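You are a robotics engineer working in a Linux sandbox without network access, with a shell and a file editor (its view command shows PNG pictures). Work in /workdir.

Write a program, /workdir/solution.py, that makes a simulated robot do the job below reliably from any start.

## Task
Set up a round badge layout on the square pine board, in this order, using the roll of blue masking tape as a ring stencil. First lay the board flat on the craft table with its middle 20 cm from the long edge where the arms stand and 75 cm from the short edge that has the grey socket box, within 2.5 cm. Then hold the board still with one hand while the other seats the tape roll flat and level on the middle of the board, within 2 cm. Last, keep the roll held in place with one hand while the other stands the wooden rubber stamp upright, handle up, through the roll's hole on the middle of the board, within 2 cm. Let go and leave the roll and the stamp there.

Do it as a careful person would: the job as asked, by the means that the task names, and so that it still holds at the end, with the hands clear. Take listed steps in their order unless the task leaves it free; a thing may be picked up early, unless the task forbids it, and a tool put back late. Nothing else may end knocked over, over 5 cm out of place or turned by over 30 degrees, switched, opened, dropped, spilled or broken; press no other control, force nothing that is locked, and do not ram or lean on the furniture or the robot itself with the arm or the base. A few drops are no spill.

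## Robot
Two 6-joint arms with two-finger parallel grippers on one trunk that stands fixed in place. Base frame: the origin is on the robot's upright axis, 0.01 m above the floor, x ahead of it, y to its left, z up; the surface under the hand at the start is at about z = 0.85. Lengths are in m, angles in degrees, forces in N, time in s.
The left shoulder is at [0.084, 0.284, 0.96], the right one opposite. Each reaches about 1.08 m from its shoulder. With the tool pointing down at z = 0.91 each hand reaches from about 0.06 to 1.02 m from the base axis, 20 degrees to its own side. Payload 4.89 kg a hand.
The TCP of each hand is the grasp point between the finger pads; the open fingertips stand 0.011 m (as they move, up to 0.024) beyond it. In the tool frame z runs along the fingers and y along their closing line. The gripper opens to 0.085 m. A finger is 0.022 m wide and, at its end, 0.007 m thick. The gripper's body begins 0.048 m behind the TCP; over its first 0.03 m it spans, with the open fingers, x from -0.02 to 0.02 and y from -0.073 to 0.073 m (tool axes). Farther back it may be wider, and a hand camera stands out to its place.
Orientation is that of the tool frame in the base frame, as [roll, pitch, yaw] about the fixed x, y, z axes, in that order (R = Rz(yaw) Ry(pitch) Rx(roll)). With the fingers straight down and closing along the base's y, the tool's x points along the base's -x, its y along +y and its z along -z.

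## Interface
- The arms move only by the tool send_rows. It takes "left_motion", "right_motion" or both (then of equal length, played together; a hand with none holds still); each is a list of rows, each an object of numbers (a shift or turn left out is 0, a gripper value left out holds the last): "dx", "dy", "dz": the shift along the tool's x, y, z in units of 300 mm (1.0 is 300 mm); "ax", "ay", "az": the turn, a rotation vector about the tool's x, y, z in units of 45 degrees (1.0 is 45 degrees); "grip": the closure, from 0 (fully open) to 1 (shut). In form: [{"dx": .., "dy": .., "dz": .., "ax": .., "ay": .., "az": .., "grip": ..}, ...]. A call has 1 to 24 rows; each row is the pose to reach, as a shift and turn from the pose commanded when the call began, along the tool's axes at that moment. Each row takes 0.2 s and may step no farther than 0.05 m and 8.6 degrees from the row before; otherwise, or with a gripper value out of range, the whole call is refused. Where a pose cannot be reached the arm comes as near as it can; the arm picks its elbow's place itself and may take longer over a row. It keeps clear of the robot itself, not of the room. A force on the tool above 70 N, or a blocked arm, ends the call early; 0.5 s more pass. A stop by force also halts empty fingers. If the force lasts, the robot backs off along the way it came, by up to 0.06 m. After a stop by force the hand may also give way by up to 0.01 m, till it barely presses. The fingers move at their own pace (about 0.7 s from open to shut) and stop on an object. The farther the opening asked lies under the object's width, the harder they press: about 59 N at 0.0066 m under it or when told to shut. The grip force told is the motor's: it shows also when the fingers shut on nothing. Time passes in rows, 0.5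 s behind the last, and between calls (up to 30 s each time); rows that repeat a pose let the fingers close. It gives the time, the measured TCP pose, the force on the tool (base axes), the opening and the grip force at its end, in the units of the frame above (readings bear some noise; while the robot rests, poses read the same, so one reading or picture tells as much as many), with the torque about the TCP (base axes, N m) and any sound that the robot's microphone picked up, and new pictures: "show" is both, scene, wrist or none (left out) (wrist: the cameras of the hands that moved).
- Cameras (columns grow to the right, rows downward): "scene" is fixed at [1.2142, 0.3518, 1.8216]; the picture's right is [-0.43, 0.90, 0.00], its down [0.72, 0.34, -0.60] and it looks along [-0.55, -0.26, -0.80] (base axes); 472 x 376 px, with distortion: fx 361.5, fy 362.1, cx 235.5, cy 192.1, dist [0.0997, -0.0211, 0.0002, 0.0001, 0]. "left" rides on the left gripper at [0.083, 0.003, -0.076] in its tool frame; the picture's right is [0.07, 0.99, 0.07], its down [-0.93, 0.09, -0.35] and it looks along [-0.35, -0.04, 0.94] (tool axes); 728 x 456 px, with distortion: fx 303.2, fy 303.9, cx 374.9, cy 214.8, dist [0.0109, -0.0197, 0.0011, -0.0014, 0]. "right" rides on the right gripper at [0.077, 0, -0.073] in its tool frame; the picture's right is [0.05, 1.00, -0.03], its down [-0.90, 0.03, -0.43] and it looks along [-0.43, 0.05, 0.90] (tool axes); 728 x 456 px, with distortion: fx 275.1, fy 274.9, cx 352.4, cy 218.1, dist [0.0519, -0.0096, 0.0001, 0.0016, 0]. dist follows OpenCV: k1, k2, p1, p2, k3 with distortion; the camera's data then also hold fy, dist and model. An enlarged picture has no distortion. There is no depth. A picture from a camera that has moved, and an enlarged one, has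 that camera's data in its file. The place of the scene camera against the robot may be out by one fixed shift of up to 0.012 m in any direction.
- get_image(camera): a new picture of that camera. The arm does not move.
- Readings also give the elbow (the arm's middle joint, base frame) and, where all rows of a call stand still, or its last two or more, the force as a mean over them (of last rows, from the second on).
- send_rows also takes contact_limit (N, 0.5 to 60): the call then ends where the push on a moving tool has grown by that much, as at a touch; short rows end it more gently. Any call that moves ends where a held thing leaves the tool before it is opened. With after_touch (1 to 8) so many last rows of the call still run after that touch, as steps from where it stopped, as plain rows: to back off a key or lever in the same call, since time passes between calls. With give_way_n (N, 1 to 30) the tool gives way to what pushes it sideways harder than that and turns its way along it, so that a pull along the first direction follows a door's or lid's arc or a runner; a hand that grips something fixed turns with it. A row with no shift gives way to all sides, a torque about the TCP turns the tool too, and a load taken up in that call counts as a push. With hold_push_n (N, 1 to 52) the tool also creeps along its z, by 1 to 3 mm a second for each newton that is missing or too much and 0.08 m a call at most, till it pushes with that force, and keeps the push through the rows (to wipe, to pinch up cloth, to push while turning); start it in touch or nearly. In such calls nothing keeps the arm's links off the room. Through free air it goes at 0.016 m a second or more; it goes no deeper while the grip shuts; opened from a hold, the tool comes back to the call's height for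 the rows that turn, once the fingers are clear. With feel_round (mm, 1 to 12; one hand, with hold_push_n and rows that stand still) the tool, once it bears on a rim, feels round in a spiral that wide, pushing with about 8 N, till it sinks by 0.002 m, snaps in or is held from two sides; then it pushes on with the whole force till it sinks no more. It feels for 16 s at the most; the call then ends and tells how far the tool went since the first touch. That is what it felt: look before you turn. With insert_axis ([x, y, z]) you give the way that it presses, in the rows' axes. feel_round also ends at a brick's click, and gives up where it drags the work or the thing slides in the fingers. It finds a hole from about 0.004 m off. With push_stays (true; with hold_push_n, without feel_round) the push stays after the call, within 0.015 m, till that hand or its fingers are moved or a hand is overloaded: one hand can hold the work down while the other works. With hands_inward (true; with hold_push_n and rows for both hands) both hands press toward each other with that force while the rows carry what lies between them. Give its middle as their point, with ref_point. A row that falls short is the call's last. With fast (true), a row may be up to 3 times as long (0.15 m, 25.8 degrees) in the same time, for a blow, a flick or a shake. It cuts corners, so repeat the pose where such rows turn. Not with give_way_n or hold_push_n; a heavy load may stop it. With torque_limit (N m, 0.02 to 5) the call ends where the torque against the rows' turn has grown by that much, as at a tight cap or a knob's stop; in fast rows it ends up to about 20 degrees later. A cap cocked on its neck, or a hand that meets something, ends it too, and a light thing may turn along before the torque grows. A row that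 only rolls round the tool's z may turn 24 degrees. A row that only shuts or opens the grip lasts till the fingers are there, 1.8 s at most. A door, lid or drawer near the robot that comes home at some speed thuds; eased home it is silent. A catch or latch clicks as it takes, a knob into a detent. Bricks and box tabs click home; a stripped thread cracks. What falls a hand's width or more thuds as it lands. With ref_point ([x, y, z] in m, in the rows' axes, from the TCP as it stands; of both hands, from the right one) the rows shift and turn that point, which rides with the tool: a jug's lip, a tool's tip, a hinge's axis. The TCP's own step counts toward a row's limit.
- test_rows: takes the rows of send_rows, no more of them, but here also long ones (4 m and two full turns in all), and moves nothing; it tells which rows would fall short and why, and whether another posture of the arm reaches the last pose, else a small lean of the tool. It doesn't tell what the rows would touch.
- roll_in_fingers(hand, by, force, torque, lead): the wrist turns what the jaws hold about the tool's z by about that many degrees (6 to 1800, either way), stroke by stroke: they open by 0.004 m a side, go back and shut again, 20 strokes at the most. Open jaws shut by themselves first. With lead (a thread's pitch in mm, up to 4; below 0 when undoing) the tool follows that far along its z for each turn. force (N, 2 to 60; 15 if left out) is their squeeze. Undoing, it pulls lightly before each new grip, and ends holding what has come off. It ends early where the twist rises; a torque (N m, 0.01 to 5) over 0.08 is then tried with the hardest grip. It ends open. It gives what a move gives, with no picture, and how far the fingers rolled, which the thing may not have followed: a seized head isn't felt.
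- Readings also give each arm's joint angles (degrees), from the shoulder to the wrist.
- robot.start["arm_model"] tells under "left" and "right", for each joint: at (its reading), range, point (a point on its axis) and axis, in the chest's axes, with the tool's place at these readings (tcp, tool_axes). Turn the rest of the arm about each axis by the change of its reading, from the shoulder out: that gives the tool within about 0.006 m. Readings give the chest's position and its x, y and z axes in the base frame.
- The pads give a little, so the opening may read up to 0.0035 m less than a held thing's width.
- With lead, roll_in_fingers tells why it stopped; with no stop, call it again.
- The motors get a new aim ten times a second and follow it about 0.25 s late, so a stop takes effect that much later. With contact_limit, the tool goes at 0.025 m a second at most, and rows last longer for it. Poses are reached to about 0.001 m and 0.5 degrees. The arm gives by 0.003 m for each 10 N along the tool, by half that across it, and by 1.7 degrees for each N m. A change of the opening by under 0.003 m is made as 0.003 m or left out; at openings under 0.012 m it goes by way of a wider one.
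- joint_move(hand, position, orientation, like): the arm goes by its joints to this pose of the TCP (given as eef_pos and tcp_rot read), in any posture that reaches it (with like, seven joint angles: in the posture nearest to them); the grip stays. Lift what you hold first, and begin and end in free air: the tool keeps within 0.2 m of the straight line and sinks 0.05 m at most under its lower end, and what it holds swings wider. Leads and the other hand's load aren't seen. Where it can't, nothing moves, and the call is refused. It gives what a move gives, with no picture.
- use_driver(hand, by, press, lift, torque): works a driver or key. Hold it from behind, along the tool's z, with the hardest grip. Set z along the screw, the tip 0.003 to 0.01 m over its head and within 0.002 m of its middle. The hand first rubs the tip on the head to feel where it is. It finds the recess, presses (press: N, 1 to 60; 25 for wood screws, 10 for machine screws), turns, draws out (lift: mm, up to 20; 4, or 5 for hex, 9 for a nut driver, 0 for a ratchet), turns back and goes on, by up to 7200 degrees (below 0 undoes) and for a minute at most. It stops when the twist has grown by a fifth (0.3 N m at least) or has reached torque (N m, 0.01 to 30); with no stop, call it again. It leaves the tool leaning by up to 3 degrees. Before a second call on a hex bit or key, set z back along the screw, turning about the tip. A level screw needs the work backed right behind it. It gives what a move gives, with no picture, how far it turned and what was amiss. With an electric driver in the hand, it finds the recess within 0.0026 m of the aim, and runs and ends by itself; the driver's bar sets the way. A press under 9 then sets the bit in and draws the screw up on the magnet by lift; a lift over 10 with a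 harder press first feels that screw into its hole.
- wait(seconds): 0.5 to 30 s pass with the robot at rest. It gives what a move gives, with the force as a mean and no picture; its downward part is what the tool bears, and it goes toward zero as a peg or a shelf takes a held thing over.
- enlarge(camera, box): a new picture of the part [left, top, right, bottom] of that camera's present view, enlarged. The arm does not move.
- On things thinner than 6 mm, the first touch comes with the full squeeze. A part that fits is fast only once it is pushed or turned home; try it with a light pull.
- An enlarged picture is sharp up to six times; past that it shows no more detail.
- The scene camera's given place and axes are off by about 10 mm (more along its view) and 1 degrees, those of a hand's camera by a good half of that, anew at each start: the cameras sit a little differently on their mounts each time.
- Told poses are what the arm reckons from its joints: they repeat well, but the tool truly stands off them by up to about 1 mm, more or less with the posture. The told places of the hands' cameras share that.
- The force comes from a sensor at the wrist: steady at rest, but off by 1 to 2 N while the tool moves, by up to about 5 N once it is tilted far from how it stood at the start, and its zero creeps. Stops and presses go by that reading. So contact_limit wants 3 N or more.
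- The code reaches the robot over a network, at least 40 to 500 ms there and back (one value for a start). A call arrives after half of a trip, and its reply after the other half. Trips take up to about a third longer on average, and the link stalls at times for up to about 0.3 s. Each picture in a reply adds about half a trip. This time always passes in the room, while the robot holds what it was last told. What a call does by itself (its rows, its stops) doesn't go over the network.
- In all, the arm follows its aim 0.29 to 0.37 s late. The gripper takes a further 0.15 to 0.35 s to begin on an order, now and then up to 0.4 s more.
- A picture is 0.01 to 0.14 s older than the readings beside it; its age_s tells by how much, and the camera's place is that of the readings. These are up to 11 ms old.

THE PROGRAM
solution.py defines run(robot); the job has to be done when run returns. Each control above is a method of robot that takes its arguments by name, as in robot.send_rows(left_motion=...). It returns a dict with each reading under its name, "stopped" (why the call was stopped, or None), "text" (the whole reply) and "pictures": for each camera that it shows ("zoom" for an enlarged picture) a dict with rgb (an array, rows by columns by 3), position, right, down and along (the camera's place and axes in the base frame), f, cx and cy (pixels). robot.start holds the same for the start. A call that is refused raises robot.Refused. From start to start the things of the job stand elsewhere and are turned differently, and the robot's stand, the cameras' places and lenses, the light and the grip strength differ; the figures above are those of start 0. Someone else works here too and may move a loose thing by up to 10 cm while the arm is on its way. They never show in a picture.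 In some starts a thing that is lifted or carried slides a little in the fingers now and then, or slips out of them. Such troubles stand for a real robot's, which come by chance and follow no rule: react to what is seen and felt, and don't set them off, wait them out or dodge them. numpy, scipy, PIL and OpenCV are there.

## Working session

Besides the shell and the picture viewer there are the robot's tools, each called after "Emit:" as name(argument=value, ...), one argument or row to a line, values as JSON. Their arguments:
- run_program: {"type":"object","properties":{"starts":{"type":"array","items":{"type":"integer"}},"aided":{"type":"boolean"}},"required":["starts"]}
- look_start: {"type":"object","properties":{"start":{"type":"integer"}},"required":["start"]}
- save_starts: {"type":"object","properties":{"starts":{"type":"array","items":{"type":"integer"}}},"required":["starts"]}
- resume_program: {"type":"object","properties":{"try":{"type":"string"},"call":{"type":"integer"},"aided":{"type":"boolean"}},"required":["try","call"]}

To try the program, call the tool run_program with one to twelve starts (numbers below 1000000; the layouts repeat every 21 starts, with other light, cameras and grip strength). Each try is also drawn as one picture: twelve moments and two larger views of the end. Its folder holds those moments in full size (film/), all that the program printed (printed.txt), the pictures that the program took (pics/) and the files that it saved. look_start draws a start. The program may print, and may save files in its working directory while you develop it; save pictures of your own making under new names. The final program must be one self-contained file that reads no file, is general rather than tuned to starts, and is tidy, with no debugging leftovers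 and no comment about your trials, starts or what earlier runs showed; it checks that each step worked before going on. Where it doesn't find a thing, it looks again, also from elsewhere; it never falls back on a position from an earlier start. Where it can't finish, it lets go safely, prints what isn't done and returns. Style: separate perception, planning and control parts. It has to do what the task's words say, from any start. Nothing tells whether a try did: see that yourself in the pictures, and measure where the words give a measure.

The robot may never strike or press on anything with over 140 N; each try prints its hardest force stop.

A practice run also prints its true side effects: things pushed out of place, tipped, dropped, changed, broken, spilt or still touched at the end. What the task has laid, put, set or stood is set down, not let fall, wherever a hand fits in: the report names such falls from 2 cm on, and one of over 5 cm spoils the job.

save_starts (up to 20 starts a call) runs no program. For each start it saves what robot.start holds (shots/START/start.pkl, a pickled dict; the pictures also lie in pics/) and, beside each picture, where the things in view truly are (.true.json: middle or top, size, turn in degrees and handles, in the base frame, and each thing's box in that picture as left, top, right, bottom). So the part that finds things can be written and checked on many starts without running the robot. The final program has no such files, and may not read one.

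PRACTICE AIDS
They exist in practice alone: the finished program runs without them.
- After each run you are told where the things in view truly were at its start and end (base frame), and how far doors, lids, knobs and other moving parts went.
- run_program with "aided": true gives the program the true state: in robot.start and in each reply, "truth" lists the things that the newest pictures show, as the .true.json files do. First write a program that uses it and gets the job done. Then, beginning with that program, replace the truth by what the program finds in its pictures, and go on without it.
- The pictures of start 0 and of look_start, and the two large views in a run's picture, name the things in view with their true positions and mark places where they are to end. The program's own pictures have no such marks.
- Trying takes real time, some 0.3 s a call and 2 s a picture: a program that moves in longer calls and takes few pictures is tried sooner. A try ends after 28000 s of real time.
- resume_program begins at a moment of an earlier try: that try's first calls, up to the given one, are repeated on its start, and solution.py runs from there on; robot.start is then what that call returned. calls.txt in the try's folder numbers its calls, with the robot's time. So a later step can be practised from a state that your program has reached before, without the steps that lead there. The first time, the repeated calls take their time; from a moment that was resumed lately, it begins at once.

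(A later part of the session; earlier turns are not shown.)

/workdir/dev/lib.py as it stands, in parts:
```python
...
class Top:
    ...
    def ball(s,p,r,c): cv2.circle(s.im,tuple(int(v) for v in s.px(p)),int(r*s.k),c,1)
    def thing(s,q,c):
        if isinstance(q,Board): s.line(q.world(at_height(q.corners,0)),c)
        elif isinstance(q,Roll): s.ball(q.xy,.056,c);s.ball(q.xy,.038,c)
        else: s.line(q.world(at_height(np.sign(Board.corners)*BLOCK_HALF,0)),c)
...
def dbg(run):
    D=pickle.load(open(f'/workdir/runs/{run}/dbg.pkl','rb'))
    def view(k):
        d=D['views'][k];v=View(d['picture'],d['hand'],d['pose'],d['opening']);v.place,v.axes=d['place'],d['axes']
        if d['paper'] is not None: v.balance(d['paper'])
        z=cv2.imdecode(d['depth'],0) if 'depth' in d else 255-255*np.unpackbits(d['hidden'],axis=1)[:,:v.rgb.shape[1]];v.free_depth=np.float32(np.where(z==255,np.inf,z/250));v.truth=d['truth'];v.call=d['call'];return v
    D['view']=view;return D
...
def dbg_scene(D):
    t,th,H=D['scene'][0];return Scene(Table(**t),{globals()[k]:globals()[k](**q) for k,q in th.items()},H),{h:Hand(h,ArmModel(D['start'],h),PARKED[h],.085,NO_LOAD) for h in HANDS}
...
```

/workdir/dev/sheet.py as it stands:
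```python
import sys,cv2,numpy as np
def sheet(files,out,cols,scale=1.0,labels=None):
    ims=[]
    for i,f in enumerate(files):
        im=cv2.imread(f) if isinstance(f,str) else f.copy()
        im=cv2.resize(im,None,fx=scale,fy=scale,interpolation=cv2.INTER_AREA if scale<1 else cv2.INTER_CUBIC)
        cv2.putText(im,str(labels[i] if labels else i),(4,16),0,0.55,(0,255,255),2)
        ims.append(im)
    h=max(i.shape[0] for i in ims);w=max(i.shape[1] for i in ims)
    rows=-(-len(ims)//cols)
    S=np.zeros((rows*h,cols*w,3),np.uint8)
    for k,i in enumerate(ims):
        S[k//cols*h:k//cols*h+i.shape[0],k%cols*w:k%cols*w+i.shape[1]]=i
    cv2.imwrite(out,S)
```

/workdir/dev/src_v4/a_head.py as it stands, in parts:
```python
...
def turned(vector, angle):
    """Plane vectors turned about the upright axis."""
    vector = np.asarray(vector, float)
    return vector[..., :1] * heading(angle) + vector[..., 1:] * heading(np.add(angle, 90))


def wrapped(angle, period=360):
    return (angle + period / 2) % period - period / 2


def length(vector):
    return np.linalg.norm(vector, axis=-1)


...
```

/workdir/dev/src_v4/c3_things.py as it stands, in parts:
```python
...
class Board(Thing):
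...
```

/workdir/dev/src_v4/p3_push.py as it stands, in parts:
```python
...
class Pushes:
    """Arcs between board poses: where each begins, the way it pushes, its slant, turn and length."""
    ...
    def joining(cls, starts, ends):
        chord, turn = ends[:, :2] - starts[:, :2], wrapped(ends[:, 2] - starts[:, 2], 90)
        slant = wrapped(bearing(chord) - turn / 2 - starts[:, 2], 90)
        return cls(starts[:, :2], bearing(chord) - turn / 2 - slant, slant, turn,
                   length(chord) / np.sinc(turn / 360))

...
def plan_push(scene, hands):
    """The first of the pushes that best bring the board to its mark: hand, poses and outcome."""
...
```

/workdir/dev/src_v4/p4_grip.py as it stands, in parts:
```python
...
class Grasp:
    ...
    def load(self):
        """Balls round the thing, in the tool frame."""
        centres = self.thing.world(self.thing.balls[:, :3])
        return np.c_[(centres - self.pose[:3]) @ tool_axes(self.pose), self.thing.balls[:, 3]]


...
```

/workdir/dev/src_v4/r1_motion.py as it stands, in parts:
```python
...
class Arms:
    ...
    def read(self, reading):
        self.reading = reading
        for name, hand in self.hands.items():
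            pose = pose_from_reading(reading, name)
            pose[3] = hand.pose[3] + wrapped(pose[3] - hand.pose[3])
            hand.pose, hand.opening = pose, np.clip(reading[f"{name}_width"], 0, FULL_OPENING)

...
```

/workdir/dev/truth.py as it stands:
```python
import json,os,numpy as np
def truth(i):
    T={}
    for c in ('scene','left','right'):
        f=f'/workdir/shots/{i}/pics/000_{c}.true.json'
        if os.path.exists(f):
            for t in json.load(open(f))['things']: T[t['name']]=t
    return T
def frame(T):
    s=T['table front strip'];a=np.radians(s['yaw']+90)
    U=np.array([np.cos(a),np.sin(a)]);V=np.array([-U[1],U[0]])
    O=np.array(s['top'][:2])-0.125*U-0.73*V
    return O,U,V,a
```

```bash
cd /workdir && grep -E "SCENE|SEE|CONFIRM|push_board|TROUBLE" runs/031_start180/log.txt | cut -c1-260 | head -24; for r in 013_start12 020_start117 022_start138 024_start159 028_start33; do echo $r; grep -E "SEE.*board" runs/$r/log.txt | cut -c1-60 | head -5; done; ls dev/*.py; cat > /tmp/a.py <<'E'
exec(open('/workdir/dev/lib.py').read())
ims=[]
for run in ('031_start180','028_start33','024_start159'):
    D=dbg(run);sc,hands=dbg_scene(D)
    T=Top(sc,900,(.55,-.3),(1.05,.5))
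    T.thing(sc.things[Roll],(255,0,0));T.ball(sc.mark,.025,(0,200,0));T.thing(sc.things[Board],(0,0,0))
    for u in D['updates']:
        if u[1]=='Board': T.thing(Board(**u[3]),(0,0,255))
    ims.append(T.im)
sheet(ims,'/workdir/view/a.png',2,1,['180','33','159'])
E
python3 /tmp/a.py
```

```text
SCENE Table(corner=array([ 0.555, -0.685]), yaw=np.float64(-1.9999999999997442), z=np.float64(0.8674999999999904)) mark [0.781 0.058] board [0.724 0.395 0.867] yaw 2 s0.994 q1.00 T0 err [ 0.5  0.6 -0.5] 0d tilt 0 age 9 tape roll [ 0.723 -0.179  0.867] yaw 0 s1
push_board
CONFIRM v18 True share 0.88 fit 1.00 board [0.724 0.395 0.867] yaw 2 s0.994 q1.00 T0 err [ 0.5  0.6 -0.5] 0d tilt 0 age 0
SEE v19 board [0.804 0.067 0.867] yaw 25 s0.992 q1.00 T0 err [ 32.8 -71.   -0.5] 6d tilt 0 age 5
push_board
CONFIRM v20 True share 0.93 fit 1.00 board [0.804 0.067 0.867] yaw 25 s0.992 q1.00 T0 err [ 0.8  1.  -0.5] -0d tilt 0 age 5
SEE v21 board [ 0.861 -0.035  0.867] yaw 36 s0.993 q1.00 T0 err [  58.3 -100.7   -0.5] 11d tilt 0 age 13
push_board
CONFIRM v22 True share 0.76 fit 1.00 board [ 0.861 -0.035  0.867] yaw 36 s0.993 q1.00 T0 err [ 0.3  1.3 -0.5] -0d tilt 0 age 7
SEE v23 board [0.729 0.161 0.867] yaw 29 s0.992 q1.00 T0 err [ 1.   0.8 -0.5] 0d tilt 0 age 0
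push_board
CONFIRM v24 True share 1.00 fit 1.00 board [0.729 0.161 0.867] yaw 29 s0.992 q1.00 T0 err [ 1.   0.8 -0.5] 0d tilt 0 age 2
SEE v25 board [0.783 0.058 0.867] yaw 30 s0.994 q1.00 T0 err [  54.7 -101.7   -0.5] 1d tilt 0 age 5
SEE v26 board [0.783 0.058 0.867] yaw 30 s0.993 q1.00 T0 err [  54.7 -101.8   -0.5] 1d tilt 0 age 7
SEE v27 tape roll [ 0.721 -0.178  0.867] yaw 0 s1.002 q1.00 T0 err [-1.  -0.2 -1. ] 0d tilt 0 age 2
SEE v28 tape roll [ 0.721 -0.178  0.867] yaw -0 s1.000 q1.00 T0 err [-1.2 -0.1 -1. ] 0d tilt 0 age 6
SEE v32 board [0.783 0.058 0.867] yaw 30 s0.993 q1.00 T0 err [ 1.3  0.6 -0.5] -0d tilt 0 age 23
SEE v33 tape roll [0.783 0.059 0.879] yaw -0 s1.001 q1.00 T0 err [ 60.8 236.6  10.9] 0d tilt 0 age 25
SEE v34 stamp [ 0.624 -0.373  0.867] yaw 93 s1.009 q0.92 T0 err [-1.5 -0.  -0.2] 0d tilt 0 age 3
SEE v35 tape roll [0.782 0.059 0.879] yaw 0 s1.000 q1.00 T0 err [-0.2  0.5 -1.1] 0d tilt 0 age 5
SEE v36 stamp [ 0.625 -0.373  0.867] yaw 93 s0.999 q0.93 T0 err [-1.   0.  -0.5] -0d tilt 0 age 8
SEE v40 board [0.784 0.057 0.867] yaw 30 s0.993 q1.00 T0 err [ 1.5  0.4 -0.5] -0d tilt 0 age 26
SEE v41 tape roll [0.783 0.059 0.879] yaw 0 s1.002 q1.00 T0 err [ 0.8  0.8 -1.1] 0d tilt 0 age 28
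SEE v42 stamp [0.784 0.06  0.879] yaw 140 s1.005 q0.95 T0 err [157.8 432.8  11.6] 47d tilt 0 age 30
013_start12
020_start117
SEE v19 board [0.782 0.365 0.867] yaw 2 s0.992 q1.00 T0 err 
SEE v21 board [0.692 0.113 0.867] yaw 54 s0.994 q1.00 T0 err
SEE v23 board [0.781 0.058 0.867] yaw 59 s0.994 q1.00 T0 err
SEE v24 board [0.781 0.058 0.867] yaw 59 s0.992 q1.00 T0 err
SEE v30 board [0.781 0.057 0.867] yaw 59 s0.993 q1.00 T0 err
022_start138
SEE v19 board [0.797 0.064 0.866] yaw 25 s0.996 q1.00 T0 err
SEE v21 board [ 0.856 -0.037  0.866] yaw 36 s0.996 q1.00 T0 
SEE v23 board [0.785 0.064 0.866] yaw 31 s0.991 q1.00 T0 err
SEE v24 board [0.785 0.064 0.866] yaw 31 s0.997 q1.00 T0 err
SEE v30 board [0.784 0.064 0.866] yaw 31 s0.997 q1.00 T0 err
024_start159
SEE v19 board [0.801 0.065 0.868] yaw 24 s0.984 q0.97 T0 err
SEE v21 board [ 0.859 -0.035  0.868] yaw 36 s0.982 q1.00 T0 
SEE v23 board [0.728 0.163 0.868] yaw 30 s0.991 q1.00 T0 err
SEE v25 board [0.783 0.06  0.868] yaw 29 s0.984 q1.00 T0 err
SEE v26 board [0.783 0.06  0.868] yaw 29 s0.984 q0.99 T0 err
028_start33
SEE v19 board [0.793 0.061 0.869] yaw 25 s0.991 q1.00 T0 err
SEE v20 board [0.794 0.061 0.869] yaw 25 s0.990 q1.00 T0 err
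SEE v26 board [0.793 0.061 0.869] yaw 25 s0.991 q1.00 T0 err
SEE v34 board [0.794 0.061 0.869] yaw 25 s0.992 q1.00 T0 err
dev/base.py
dev/edit.py
dev/final_v4.py
dev/inject.py
dev/lib.py
dev/lint.py
dev/measure.py
dev/sheet.py
dev/surveyposes.py
dev/t.py
dev/t_box.py
dev/t_cal.py
dev/t_colour.py
dev/t_edges.py
dev/t_fallen.py
dev/t_find.py
dev/t_hull.py
dev/t_inhand.py
dev/t_inhand2.py
dev/t_margin.py
dev/t_mem.py
dev/t_mos.py
dev/t_push.py
dev/t_right.py
dev/t_scale.py
dev/t_scene.py
dev/t_sides.py
dev/t_stampfit.py
dev/t_surv.py
dev/t_team.py
dev/t_tilted.py
dev/t_update.py
dev/t_watch.py
dev/tail.py
dev/truth.pygrep: runs/013_start12/log.txt: No such file or directory
```

View /workdir/view/a.png

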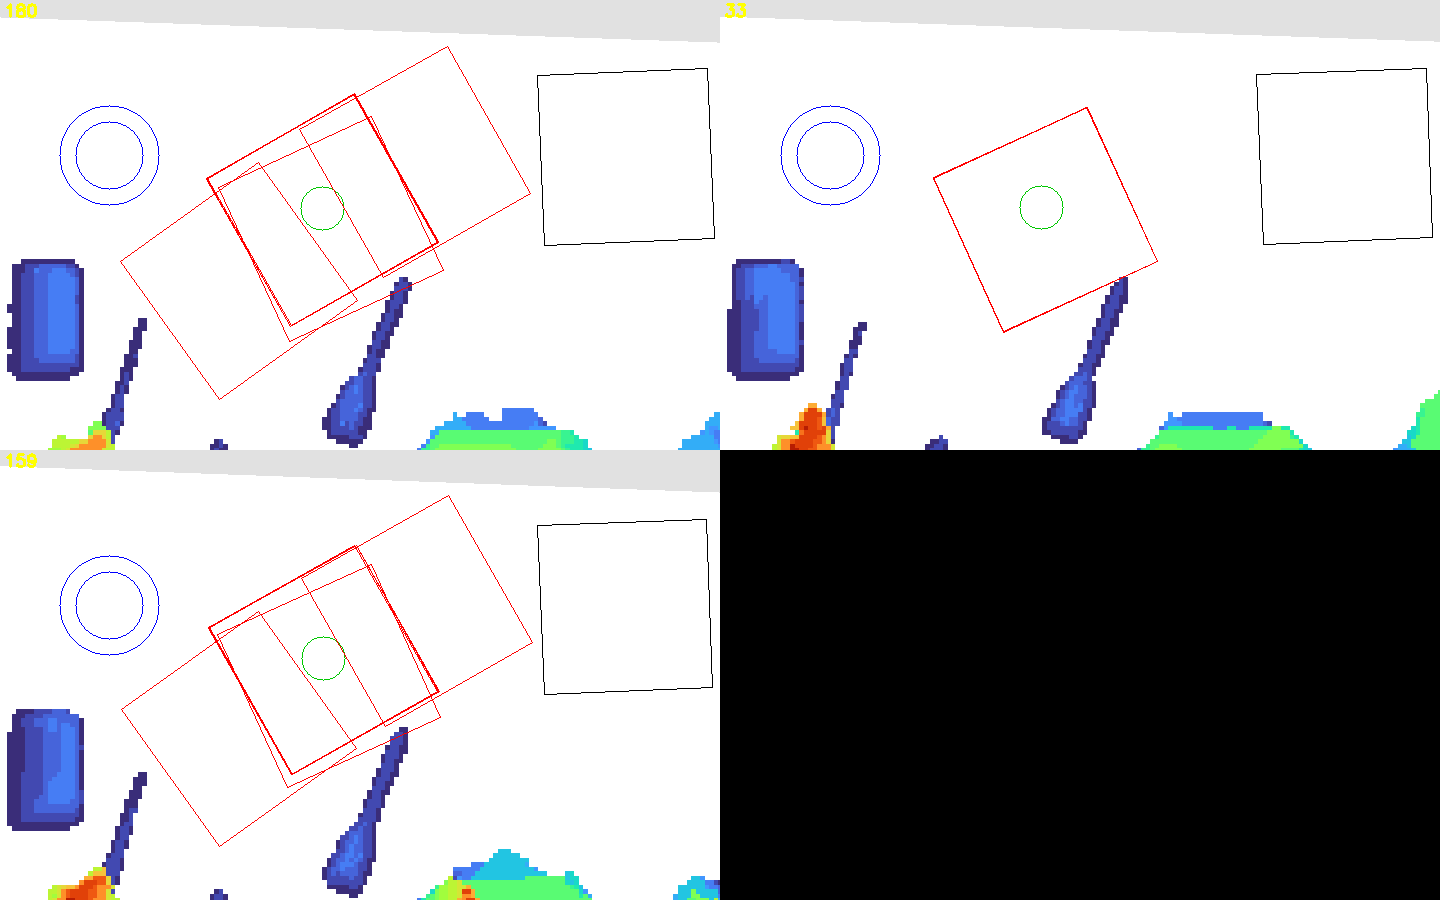

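```bash
cd /workdir && nproc && cat > dev/t_pusherr.py <<'E'
exec(open('/workdir/dev/lib.py').read())
import re,os
out=[]
for run in sorted(os.listdir('/workdir/runs')):
    if not (run>='020' and os.path.exists(f'/workdir/runs/{run}/dbg.pkl')): continue
    try: D=dbg(run)
    except Exception as e: continue
    if not D['scene']: continue
    sc,hands=dbg_scene(D)
    L=open(f'/workdir/runs/{run}/log.txt').read().splitlines()
    U={u[0]:u for u in D['updates'] if u[1]=='Board'}
    pending=None;pushed=False
    for l in L:
        if l.startswith('push_board'):
            try: pending=(sc.things[Board],)+plan_push(sc,hands)
            except Trouble: pending=None
            pushed=None
        if "'contact_limit': 15" in l: pushed=l
        m=re.match(r'SEE v(\d+) board \[',l)
        if m:
            q=Board(**U[int(m[1])][3])
            if pending and pushed:
                b,name,stroke,o=pending
                end=np.array(re.search(r'\} \[([^\]]*)\]',pushed)[1].split(),float)
                p=Pushes.joining(np.r_[b.xy,b.yaw][None],np.r_[o.xy,o.yaw][None])
                e=turned(q.xy-o.xy,-(p.direction[0]+p.turn[0]))
                if length(end[:2]-stroke[-1,:2])<.004:
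                    out.append((run,p.way[0],p.turn[0],p.slant[0],*e,wrapped(q.yaw-o.yaw,90),stroke[0,4],b.scale))
                    print(run,'way %.3f turn %5.1f bend %4.0f slant %5.1f | along %5.1f side %5.1f yaw %4.1f lean %d'%(p.way[0],p.turn[0],p.turn[0]/p.way[0],p.slant[0],*(e*1e3),out[-1][6],stroke[0,4]),flush=True)
            pending=None;sc.things[Board]=q
        if l.startswith('seat_roll'): break
pickle.dump(out,open('/workdir/dev/pusherr.pkl','wb'))
E
timeout 570 python3 dev/t_pusherr.py > /tmp/pe.txt; wc -l /tmp/pe.txt; sort -k3,3nr /tmp/pe.txt | head -75
```

```text
2
136 /tmp/pe.txt
022_start137 way 0.512 turn  40.5 bend   79 slant   5.2 | along   3.7 side   0.6 yaw  0.1 lean -24
027_start93 way 0.436 turn   4.5 bend   10 slant  -1.4 | along   1.4 side   3.1 yaw -0.1 lean 0
020_start114 way 0.417 turn  18.0 bend   43 slant  -1.2 | along   2.0 side  14.6 yaw -0.2 lean -12
021_start126 way 0.414 turn   4.5 bend   11 slant   2.2 | along  -0.0 side  -4.3 yaw  0.4 lean 0
023_start147 way 0.414 turn   4.5 bend   11 slant   2.3 | along   1.6 side  -3.7 yaw -0.2 lean 0
025_start168 way 0.413 turn   4.5 bend   11 slant   2.2 | along   1.5 side  -6.3 yaw -0.1 lean 0
024_start158 way 0.397 turn  36.0 bend   91 slant   2.1 | along   1.9 side   3.8 yaw -0.4 lean 0
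025_start166 way 0.395 turn -45.0 bend -114 slant -10.7 | along   0.9 side  13.9 yaw -0.2 lean 0
027_start32 way 0.395 turn  36.0 bend   91 slant   2.3 | along  -0.4 side  10.7 yaw  0.5 lean 0
028_start32 way 0.395 turn  36.0 bend   91 slant   2.3 | along   0.1 side  10.2 yaw  0.5 lean 0
020_start116 way 0.394 turn  36.0 bend   91 slant   2.1 | along   1.9 side   8.4 yaw  0.2 lean -12
025_start167 way 0.378 turn   9.0 bend   24 slant   0.1 | along  -0.1 side   1.9 yaw -0.1 lean 0
021_start125 way 0.377 turn   9.0 bend   24 slant   0.3 | along   0.4 side   2.8 yaw  0.0 lean 0
023_start146 way 0.377 turn   9.0 bend   24 slant   0.2 | along   0.7 side   1.5 yaw  0.2 lean 0
024_start156 way 0.360 turn  18.0 bend   50 slant   1.4 | along   0.5 side   3.2 yaw  0.1 lean 0
024_start155 way 0.358 turn   9.0 bend   25 slant  -1.3 | along   2.3 side   5.4 yaw -0.2 lean 12
021_start127 way 0.356 turn  10.1 bend   28 slant   5.2 | along   1.3 side -12.7 yaw -0.1 lean 0
023_start148 way 0.355 turn  10.0 bend   28 slant   5.1 | along   1.2 side -10.4 yaw  0.3 lean 0
022_start135 way 0.354 turn   4.5 bend   13 slant  -1.5 | along   1.6 side   3.4 yaw -0.0 lean 0
028_start1004 way 0.348 turn  26.4 bend   76 slant   0.4 | along   0.8 side  10.5 yaw  0.1 lean 0
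028_start59 way 0.348 turn  26.5 bend   76 slant   0.5 | along   0.8 side  15.1 yaw  0.2 lean 0
025_start164 way 0.347 turn  26.6 bend   77 slant   0.5 | along  -0.6 side  13.8 yaw  0.2 lean 0
022_start138 way 0.344 turn  22.5 bend   65 slant  -3.9 | along   0.8 side  19.3 yaw  0.1 lean 0
028_start33 way 0.344 turn  22.5 bend   65 slant  -3.7 | along   1.5 side  13.7 yaw -0.0 lean 0
031_start180 way 0.344 turn  22.5 bend   65 slant  -3.8 | along   0.9 side  24.1 yaw  0.1 lean 0
024_start159 way 0.343 turn  22.5 bend   66 slant  -3.7 | along   2.0 side  20.9 yaw -0.2 lean 0
023_start143 way 0.335 turn  40.5 bend  121 slant   9.2 | along   1.8 side  -7.0 yaw  0.2 lean 0
020_start122 way 0.334 turn  40.5 bend  121 slant   9.2 | along   0.6 side -17.2 yaw  0.1 lean 0
024_start157 way 0.329 turn  -4.5 bend  -14 slant   0.2 | along   0.1 side   0.0 yaw  0.2 lean 0
020_start115 way 0.328 turn  -4.5 bend  -14 slant   0.1 | along   0.2 side  -0.8 yaw  0.1 lean 0
027_start1012 way 0.322 turn  22.5 bend   70 slant   2.4 | along   3.6 side   1.0 yaw  0.1 lean -12
023_start151 way 0.320 turn  22.5 bend   70 slant   2.4 | along   3.7 side   3.7 yaw -0.1 lean -12
024_start154 way 0.304 turn   4.5 bend   15 slant  10.5 | along   0.9 side -19.2 yaw  0.0 lean 0
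027_start49 way 0.302 turn   4.5 bend   15 slant  10.3 | along   0.3 side -14.2 yaw -0.1 lean 0
027_start1015 way 0.297 turn  -4.5 bend  -15 slant  -0.5 | along   2.0 side  -1.3 yaw -0.4 lean 0
025_start162 way 0.296 turn   0.0 bend    0 slant   6.3 | along   3.3 side -16.7 yaw -0.1 lean -12
022_start136 way 0.288 turn   4.5 bend   16 slant   9.6 | along   1.2 side -24.4 yaw -0.1 lean 0
020_start117 way 0.278 turn -38.0 bend -137 slant   0.4 | along   0.6 side -15.4 yaw -0.1 lean 0
025_start155 way 0.278 turn   0.0 bend    0 slant  -0.7 | along  -0.4 side   0.9 yaw -0.4 lean 0
022_start134 way 0.277 turn   0.0 bend    0 slant  -0.1 | along   1.5 side   0.9 yaw -0.2 lean 0
020_start113 way 0.276 turn   0.0 bend    0 slant   0.1 | along   0.7 side   0.7 yaw -0.2 lean 0
020_start120 way 0.269 turn  -4.5 bend  -17 slant   4.2 | along   1.8 side -11.1 yaw -0.1 lean -12
023_start141 way 0.269 turn  -4.5 bend  -17 slant   4.2 | along   2.3 side  -5.8 yaw  0.5 lean -12
025_start163 way 0.260 turn  31.5 bend  121 slant   6.1 | along   0.7 side  -1.7 yaw  0.0 lean 0
020_start121 way 0.259 turn  31.5 bend  122 slant   5.9 | along  -0.7 side  -2.8 yaw -0.3 lean 0
022_start142 way 0.258 turn  31.5 bend  122 slant   5.4 | along   0.1 side   6.4 yaw  0.1 lean 0
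022_start139 way 0.257 turn  12.5 bend   49 slant  10.7 | along   1.7 side -13.1 yaw  0.0 lean -12
020_start118 way 0.256 turn  12.5 bend   49 slant  10.6 | along   1.5 side -27.4 yaw  0.1 lean -12
024_start160 way 0.255 turn  12.6 bend   50 slant  10.9 | along   3.7 side -25.3 yaw -0.1 lean -12
028_start97 way 0.255 turn  12.7 bend   50 slant  10.9 | along   3.8 side -25.6 yaw -0.1 lean -12
021_start124 way 0.253 turn -36.0 bend -142 slant  -7.0 | along  -0.2 side  -0.4 yaw  0.1 lean 0
024_start159 way 0.233 turn  -6.4 bend  -28 slant   1.2 | along   4.5 side   0.4 yaw  0.4 lean 24
031_start180 way 0.233 turn  -6.6 bend  -28 slant   1.4 | along   3.6 side   1.3 yaw  0.3 lean 24
021_start129 way 0.220 turn -13.3 bend  -60 slant  -3.0 | along   0.2 side   0.9 yaw -0.2 lean 0
021_start130 way 0.219 turn  13.5 bend   62 slant   3.3 | along  -0.6 side  -2.5 yaw -0.2 lean 0
023_start150 way 0.219 turn -13.2 bend  -60 slant  -3.0 | along  -0.3 side   4.7 yaw  0.2 lean 0
028_start87 way 0.218 turn -13.2 bend  -60 slant  -3.0 | along  -0.5 side   0.2 yaw  0.2 lean 0
023_start149 way 0.216 turn  13.5 bend   63 slant   3.6 | along   0.0 side  -4.1 yaw -0.5 lean 0
021_start128 way 0.215 turn  13.5 bend   63 slant   2.8 | along   0.1 side   0.3 yaw -0.4 lean 0
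022_start133 way 0.215 turn   0.4 bend    2 slant  -2.0 | along   3.2 side   2.2 yaw -0.1 lean 0
027_start61 way 0.207 turn  27.0 bend  131 slant   4.8 | along   0.4 side   1.0 yaw -0.2 lean 0
028_start82 way 0.205 turn  27.0 bend  132 slant   4.8 | along   1.5 side  -2.9 yaw -0.3 lean 0
023_start145 way 0.204 turn  27.0 bend  132 slant   5.1 | along   2.4 side  -1.1 yaw -0.0 lean 0
027_start165 way 0.201 turn  27.0 bend  134 slant  10.7 | along   0.4 side  -9.5 yaw  0.1 lean 0
021_start123 way 0.200 turn  27.0 bend  135 slant  10.0 | along   1.0 side -18.5 yaw -0.1 lean 0
024_start152 way 0.192 turn  27.5 bend  143 slant  -7.0 | along   3.0 side  20.3 yaw -0.3 lean -12
027_start90 way 0.188 turn   3.2 bend   17 slant  -4.3 | along  -0.5 side   8.5 yaw -0.1 lean 0
022_start132 way 0.187 turn   3.2 bend   17 slant  -4.4 | along   0.2 side   4.6 yaw  0.2 lean 0
024_start153 way 0.187 turn   3.3 bend   18 slant  -4.3 | along  -1.2 side   9.1 yaw  0.1 lean 0
027_start1014 way 0.187 turn   3.1 bend   16 slant  -4.2 | along   0.2 side   6.9 yaw -0.3 lean 0
027_start68 way 0.153 turn -15.2 bend -100 slant   3.8 | along  -0.1 side -12.7 yaw -0.0 lean 0
020_start119 way 0.142 turn   4.5 bend   32 slant   2.2 | along   1.6 side  -0.7 yaw -0.3 lean 12
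022_start140 way 0.142 turn   0.0 bend    0 slant   4.2 | along   3.6 side  -3.1 yaw -0.4 lean 24
025_start161 way 0.142 turn   4.5 bend   32 slant   1.9 | along   1.5 side  -0.6 yaw -0.4 lean 12
028_start1001 way 0.141 turn   0.0 bend    0 slant   4.7 | along   0.7 side  -4.3 yaw  0.1 lean 0
```

```bash
cd /workdir && cat > /tmp/a.py <<'E'
import pickle,numpy as np
from scipy.optimize import least_squares
O=pickle.load(open('/workdir/dev/pusherr.pkl','rb'))
A=np.array([o[1:] for o in O]);way,turn,slant,along,side=A[:,:5].T
X=np.c_[way*np.radians(slant),np.radians(turn)]
r=least_squares(lambda p:X@p-side,[0,0],loss='soft_l1',f_scale=.003);print(r.x,r.x[1]/r.x[0])
pred=X@r.x;res=side-pred
print('rms before',side.std()*1e3,'after',res.std()*1e3,'max',np.abs(res).max()*1e3)
for i in np.argsort(-np.abs(pred))[:45]: print(O[i][0],'way %.2f turn %.0f slant %.1f pred %.1f got %.1f ratio %.2f'%(way[i],turn[i],slant[i],pred[i]*1e3,side[i]*1e3,side[i]/pred[i]))
print()
for i in np.argsort(-np.abs(res))[:12]: print(O[i][0],'way %.2f turn %.0f slant %.1f pred %.1f got %.1f'%(way[i],turn[i],slant[i],pred[i]*1e3,side[i]*1e3))
print(np.percentile(along*1e3,[0,5,50,95,100]))
E
python3 /tmp/a.py; cat dev/t_push.py
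```

```text
[-0.47247578  0.02184849] -0.04624256391885977
rms before 11.422728696929765 after 8.112499006198547 max 88.33206643905153
024_start154 way 0.30 turn 4 slant 10.5 pred -24.6 got -19.2 ratio 0.78
027_start49 way 0.30 turn 4 slant 10.3 pred -23.8 got -14.2 ratio 0.60
024_start152 way 0.19 turn 27 slant -7.0 pred 21.6 got 20.3 ratio 0.94
022_start136 way 0.29 turn 4 slant 9.6 pred -21.1 got -24.4 ratio 1.15
022_start138 way 0.34 turn 22 slant -3.9 pred 19.7 got 19.3 ratio 0.98
031_start180 way 0.34 turn 22 slant -3.8 pred 19.3 got 24.1 ratio 1.25
024_start159 way 0.34 turn 22 slant -3.7 pred 19.1 got 20.9 ratio 1.09
028_start33 way 0.34 turn 22 slant -3.7 pred 19.1 got 13.7 ratio 0.71
028_start97 way 0.26 turn 13 slant 10.9 pred -18.1 got -25.6 ratio 1.42
024_start160 way 0.25 turn 13 slant 10.9 pred -18.0 got -25.3 ratio 1.40
022_start139 way 0.26 turn 13 slant 10.7 pred -17.8 got -13.1 ratio 0.73
025_start166 way 0.39 turn -45 slant -10.7 pred 17.8 got 13.9 ratio 0.78
020_start118 way 0.26 turn 12 slant 10.6 pred -17.7 got -27.4 ratio 1.55
020_start117 way 0.28 turn -38 slant 0.4 pred -15.5 got -15.4 ratio 0.99
025_start162 way 0.30 turn 0 slant 6.3 pred -15.4 got -16.7 ratio 1.09
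021_start127 way 0.14 turn -4 slant 10.6 pred -13.6 got -17.0 ratio 1.25
023_start148 way 0.13 turn -4 slant 10.4 pred -13.0 got -12.8 ratio 0.98
021_start127 way 0.36 turn 10 slant 5.2 pred -11.3 got -12.7 ratio 1.12
020_start120 way 0.27 turn -4 slant 4.2 pred -11.0 got -11.1 ratio 1.00
020_start114 way 0.42 turn 18 slant -1.2 pred 11.0 got 14.6 ratio 1.33
023_start148 way 0.35 turn 10 slant 5.1 pred -11.0 got -10.4 ratio 0.95
023_start141 way 0.27 turn -4 slant 4.2 pred -11.0 got -5.8 ratio 0.53
027_start68 way 0.15 turn -15 slant 3.8 pred -10.6 got -12.7 ratio 1.20
023_start143 way 0.33 turn 40 slant 9.2 pred -10.1 got -7.0 ratio 0.70
020_start122 way 0.33 turn 40 slant 9.2 pred -9.8 got -17.2 ratio 1.75
031_start180 way 0.12 turn 11 slant -5.8 pred 9.8 got 10.4 ratio 1.06
024_start159 way 0.12 turn 11 slant -4.8 pred 8.9 got 10.6 ratio 1.19
028_start1004 way 0.35 turn 26 slant 0.4 pred 8.9 got 10.5 ratio 1.18
022_start138 way 0.12 turn 11 slant -4.9 pred 8.9 got 9.5 ratio 1.08
025_start164 way 0.35 turn 27 slant 0.5 pred 8.8 got 13.8 ratio 1.58
028_start59 way 0.35 turn 27 slant 0.5 pred 8.7 got 15.1 ratio 1.73
028_start87 way 0.09 turn -4 slant 8.7 pred -8.2 got -6.7 ratio 0.81
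022_start132 way 0.19 turn 3 slant -4.4 pred 8.0 got 4.6 ratio 0.58
027_start90 way 0.19 turn 3 slant -4.3 pred 8.0 got 8.5 ratio 1.07
024_start153 way 0.19 turn 3 slant -4.3 pred 7.9 got 9.1 ratio 1.15
027_start1014 way 0.19 turn 3 slant -4.2 pred 7.7 got 6.9 ratio 0.89
027_start165 way 0.20 turn 27 slant 10.7 pred -7.5 got -9.5 ratio 1.28
024_start155 way 0.36 turn 9 slant -1.3 pred 7.4 got 5.4 ratio 0.73
025_start162 way 0.11 turn 0 slant 8.1 pred -7.2 got -5.3 ratio 0.73
020_start116 way 0.39 turn 36 slant 2.1 pred 6.9 got 8.4 ratio 1.23
024_start158 way 0.40 turn 36 slant 2.1 pred 6.8 got 3.8 ratio 0.56
022_start137 way 0.51 turn 41 slant 5.2 pred -6.7 got 0.6 ratio -0.10
027_start93 way 0.44 turn 4 slant -1.4 pred 6.6 got 3.1 ratio 0.47
028_start32 way 0.39 turn 36 slant 2.3 pred 6.3 got 10.2 ratio 1.61
027_start32 way 0.39 turn 36 slant 2.3 pred 6.2 got 10.7 ratio 1.71

024_start152 way 0.13 turn -14 slant -2.7 pred -2.2 got 86.1
021_start123 way 0.20 turn 27 slant 10.0 pred -6.1 got -18.5
020_start118 way 0.26 turn 12 slant 10.6 pred -17.7 got -27.4
027_start49 way 0.30 turn 4 slant 10.3 pred -23.8 got -14.2
028_start97 way 0.26 turn 13 slant 10.9 pred -18.1 got -25.6
020_start122 way 0.33 turn 40 slant 9.2 pred -9.8 got -17.2
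022_start137 way 0.51 turn 41 slant 5.2 pred -6.7 got 0.6
024_start160 way 0.25 turn 13 slant 10.9 pred -18.0 got -25.3
031_start180 way 0.23 turn -7 slant 1.4 pred -5.3 got 1.3
028_start59 way 0.35 turn 27 slant 0.5 pred 8.7 got 15.1
022_start142 way 0.26 turn 32 slant 5.4 pred 0.5 got 6.4
028_start33 way 0.34 turn 22 slant -3.7 pred 19.1 got 13.7
[-2.02599058 -0.51827788  0.85972102  3.5946751   4.51074934]
from lib import *
ims=[];L=list(map(int,sys.argv[1:])) or ALL
for i in L:
    sc,H=load_scene(i);T=Top(sc,480,(.45,-.25),(1.05,.72));s=f'{i}:'
    for q in sc.things.values(): T.thing(q,(0,0,0))
    for k in range(5):
        b=sc.things[Board]
        if length(b.xy-sc.mark)<.012: break
        t=time.time();h,S=plan_push(sc,H);t=time.time()-t
        tips=S[:,:3]+fingertip_reach(.085)*tool_axes(S)[:,:,2]
        turn=S[-1,3]-S[1,3];xy=tips[-1,:2]+turned(b.xy-tips[1,:2],turn)
        c=pose_cost(sc,H[h],H[OTHER[h]],S,(Table,)).max()
        sc.things[Board]=Board.standing(xy,sc.table.z,b.yaw+turn,b.scale)
        col=[(0,0,255),(0,150,0),(255,0,255),(0,128,255),(0,0,0)][k]
        T.thing(sc.things[Board],col)
        for sg in(1,-1): T.line(tips+sg*.046*tool_axes(S)[:,:,1],col)
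        s+=f' {h[0]} {length(xy-b.xy)*100:.0f}cm {turn:.0f}d p{S[0,4]:.0f} c{c:.1f} {t:.1f}s |'
    print(s,round(length(sc.things[Board].xy-sc.mark)*1000));ims.append(T.im)
sheet(ims,'../view/a.png',4,.85,L)
```

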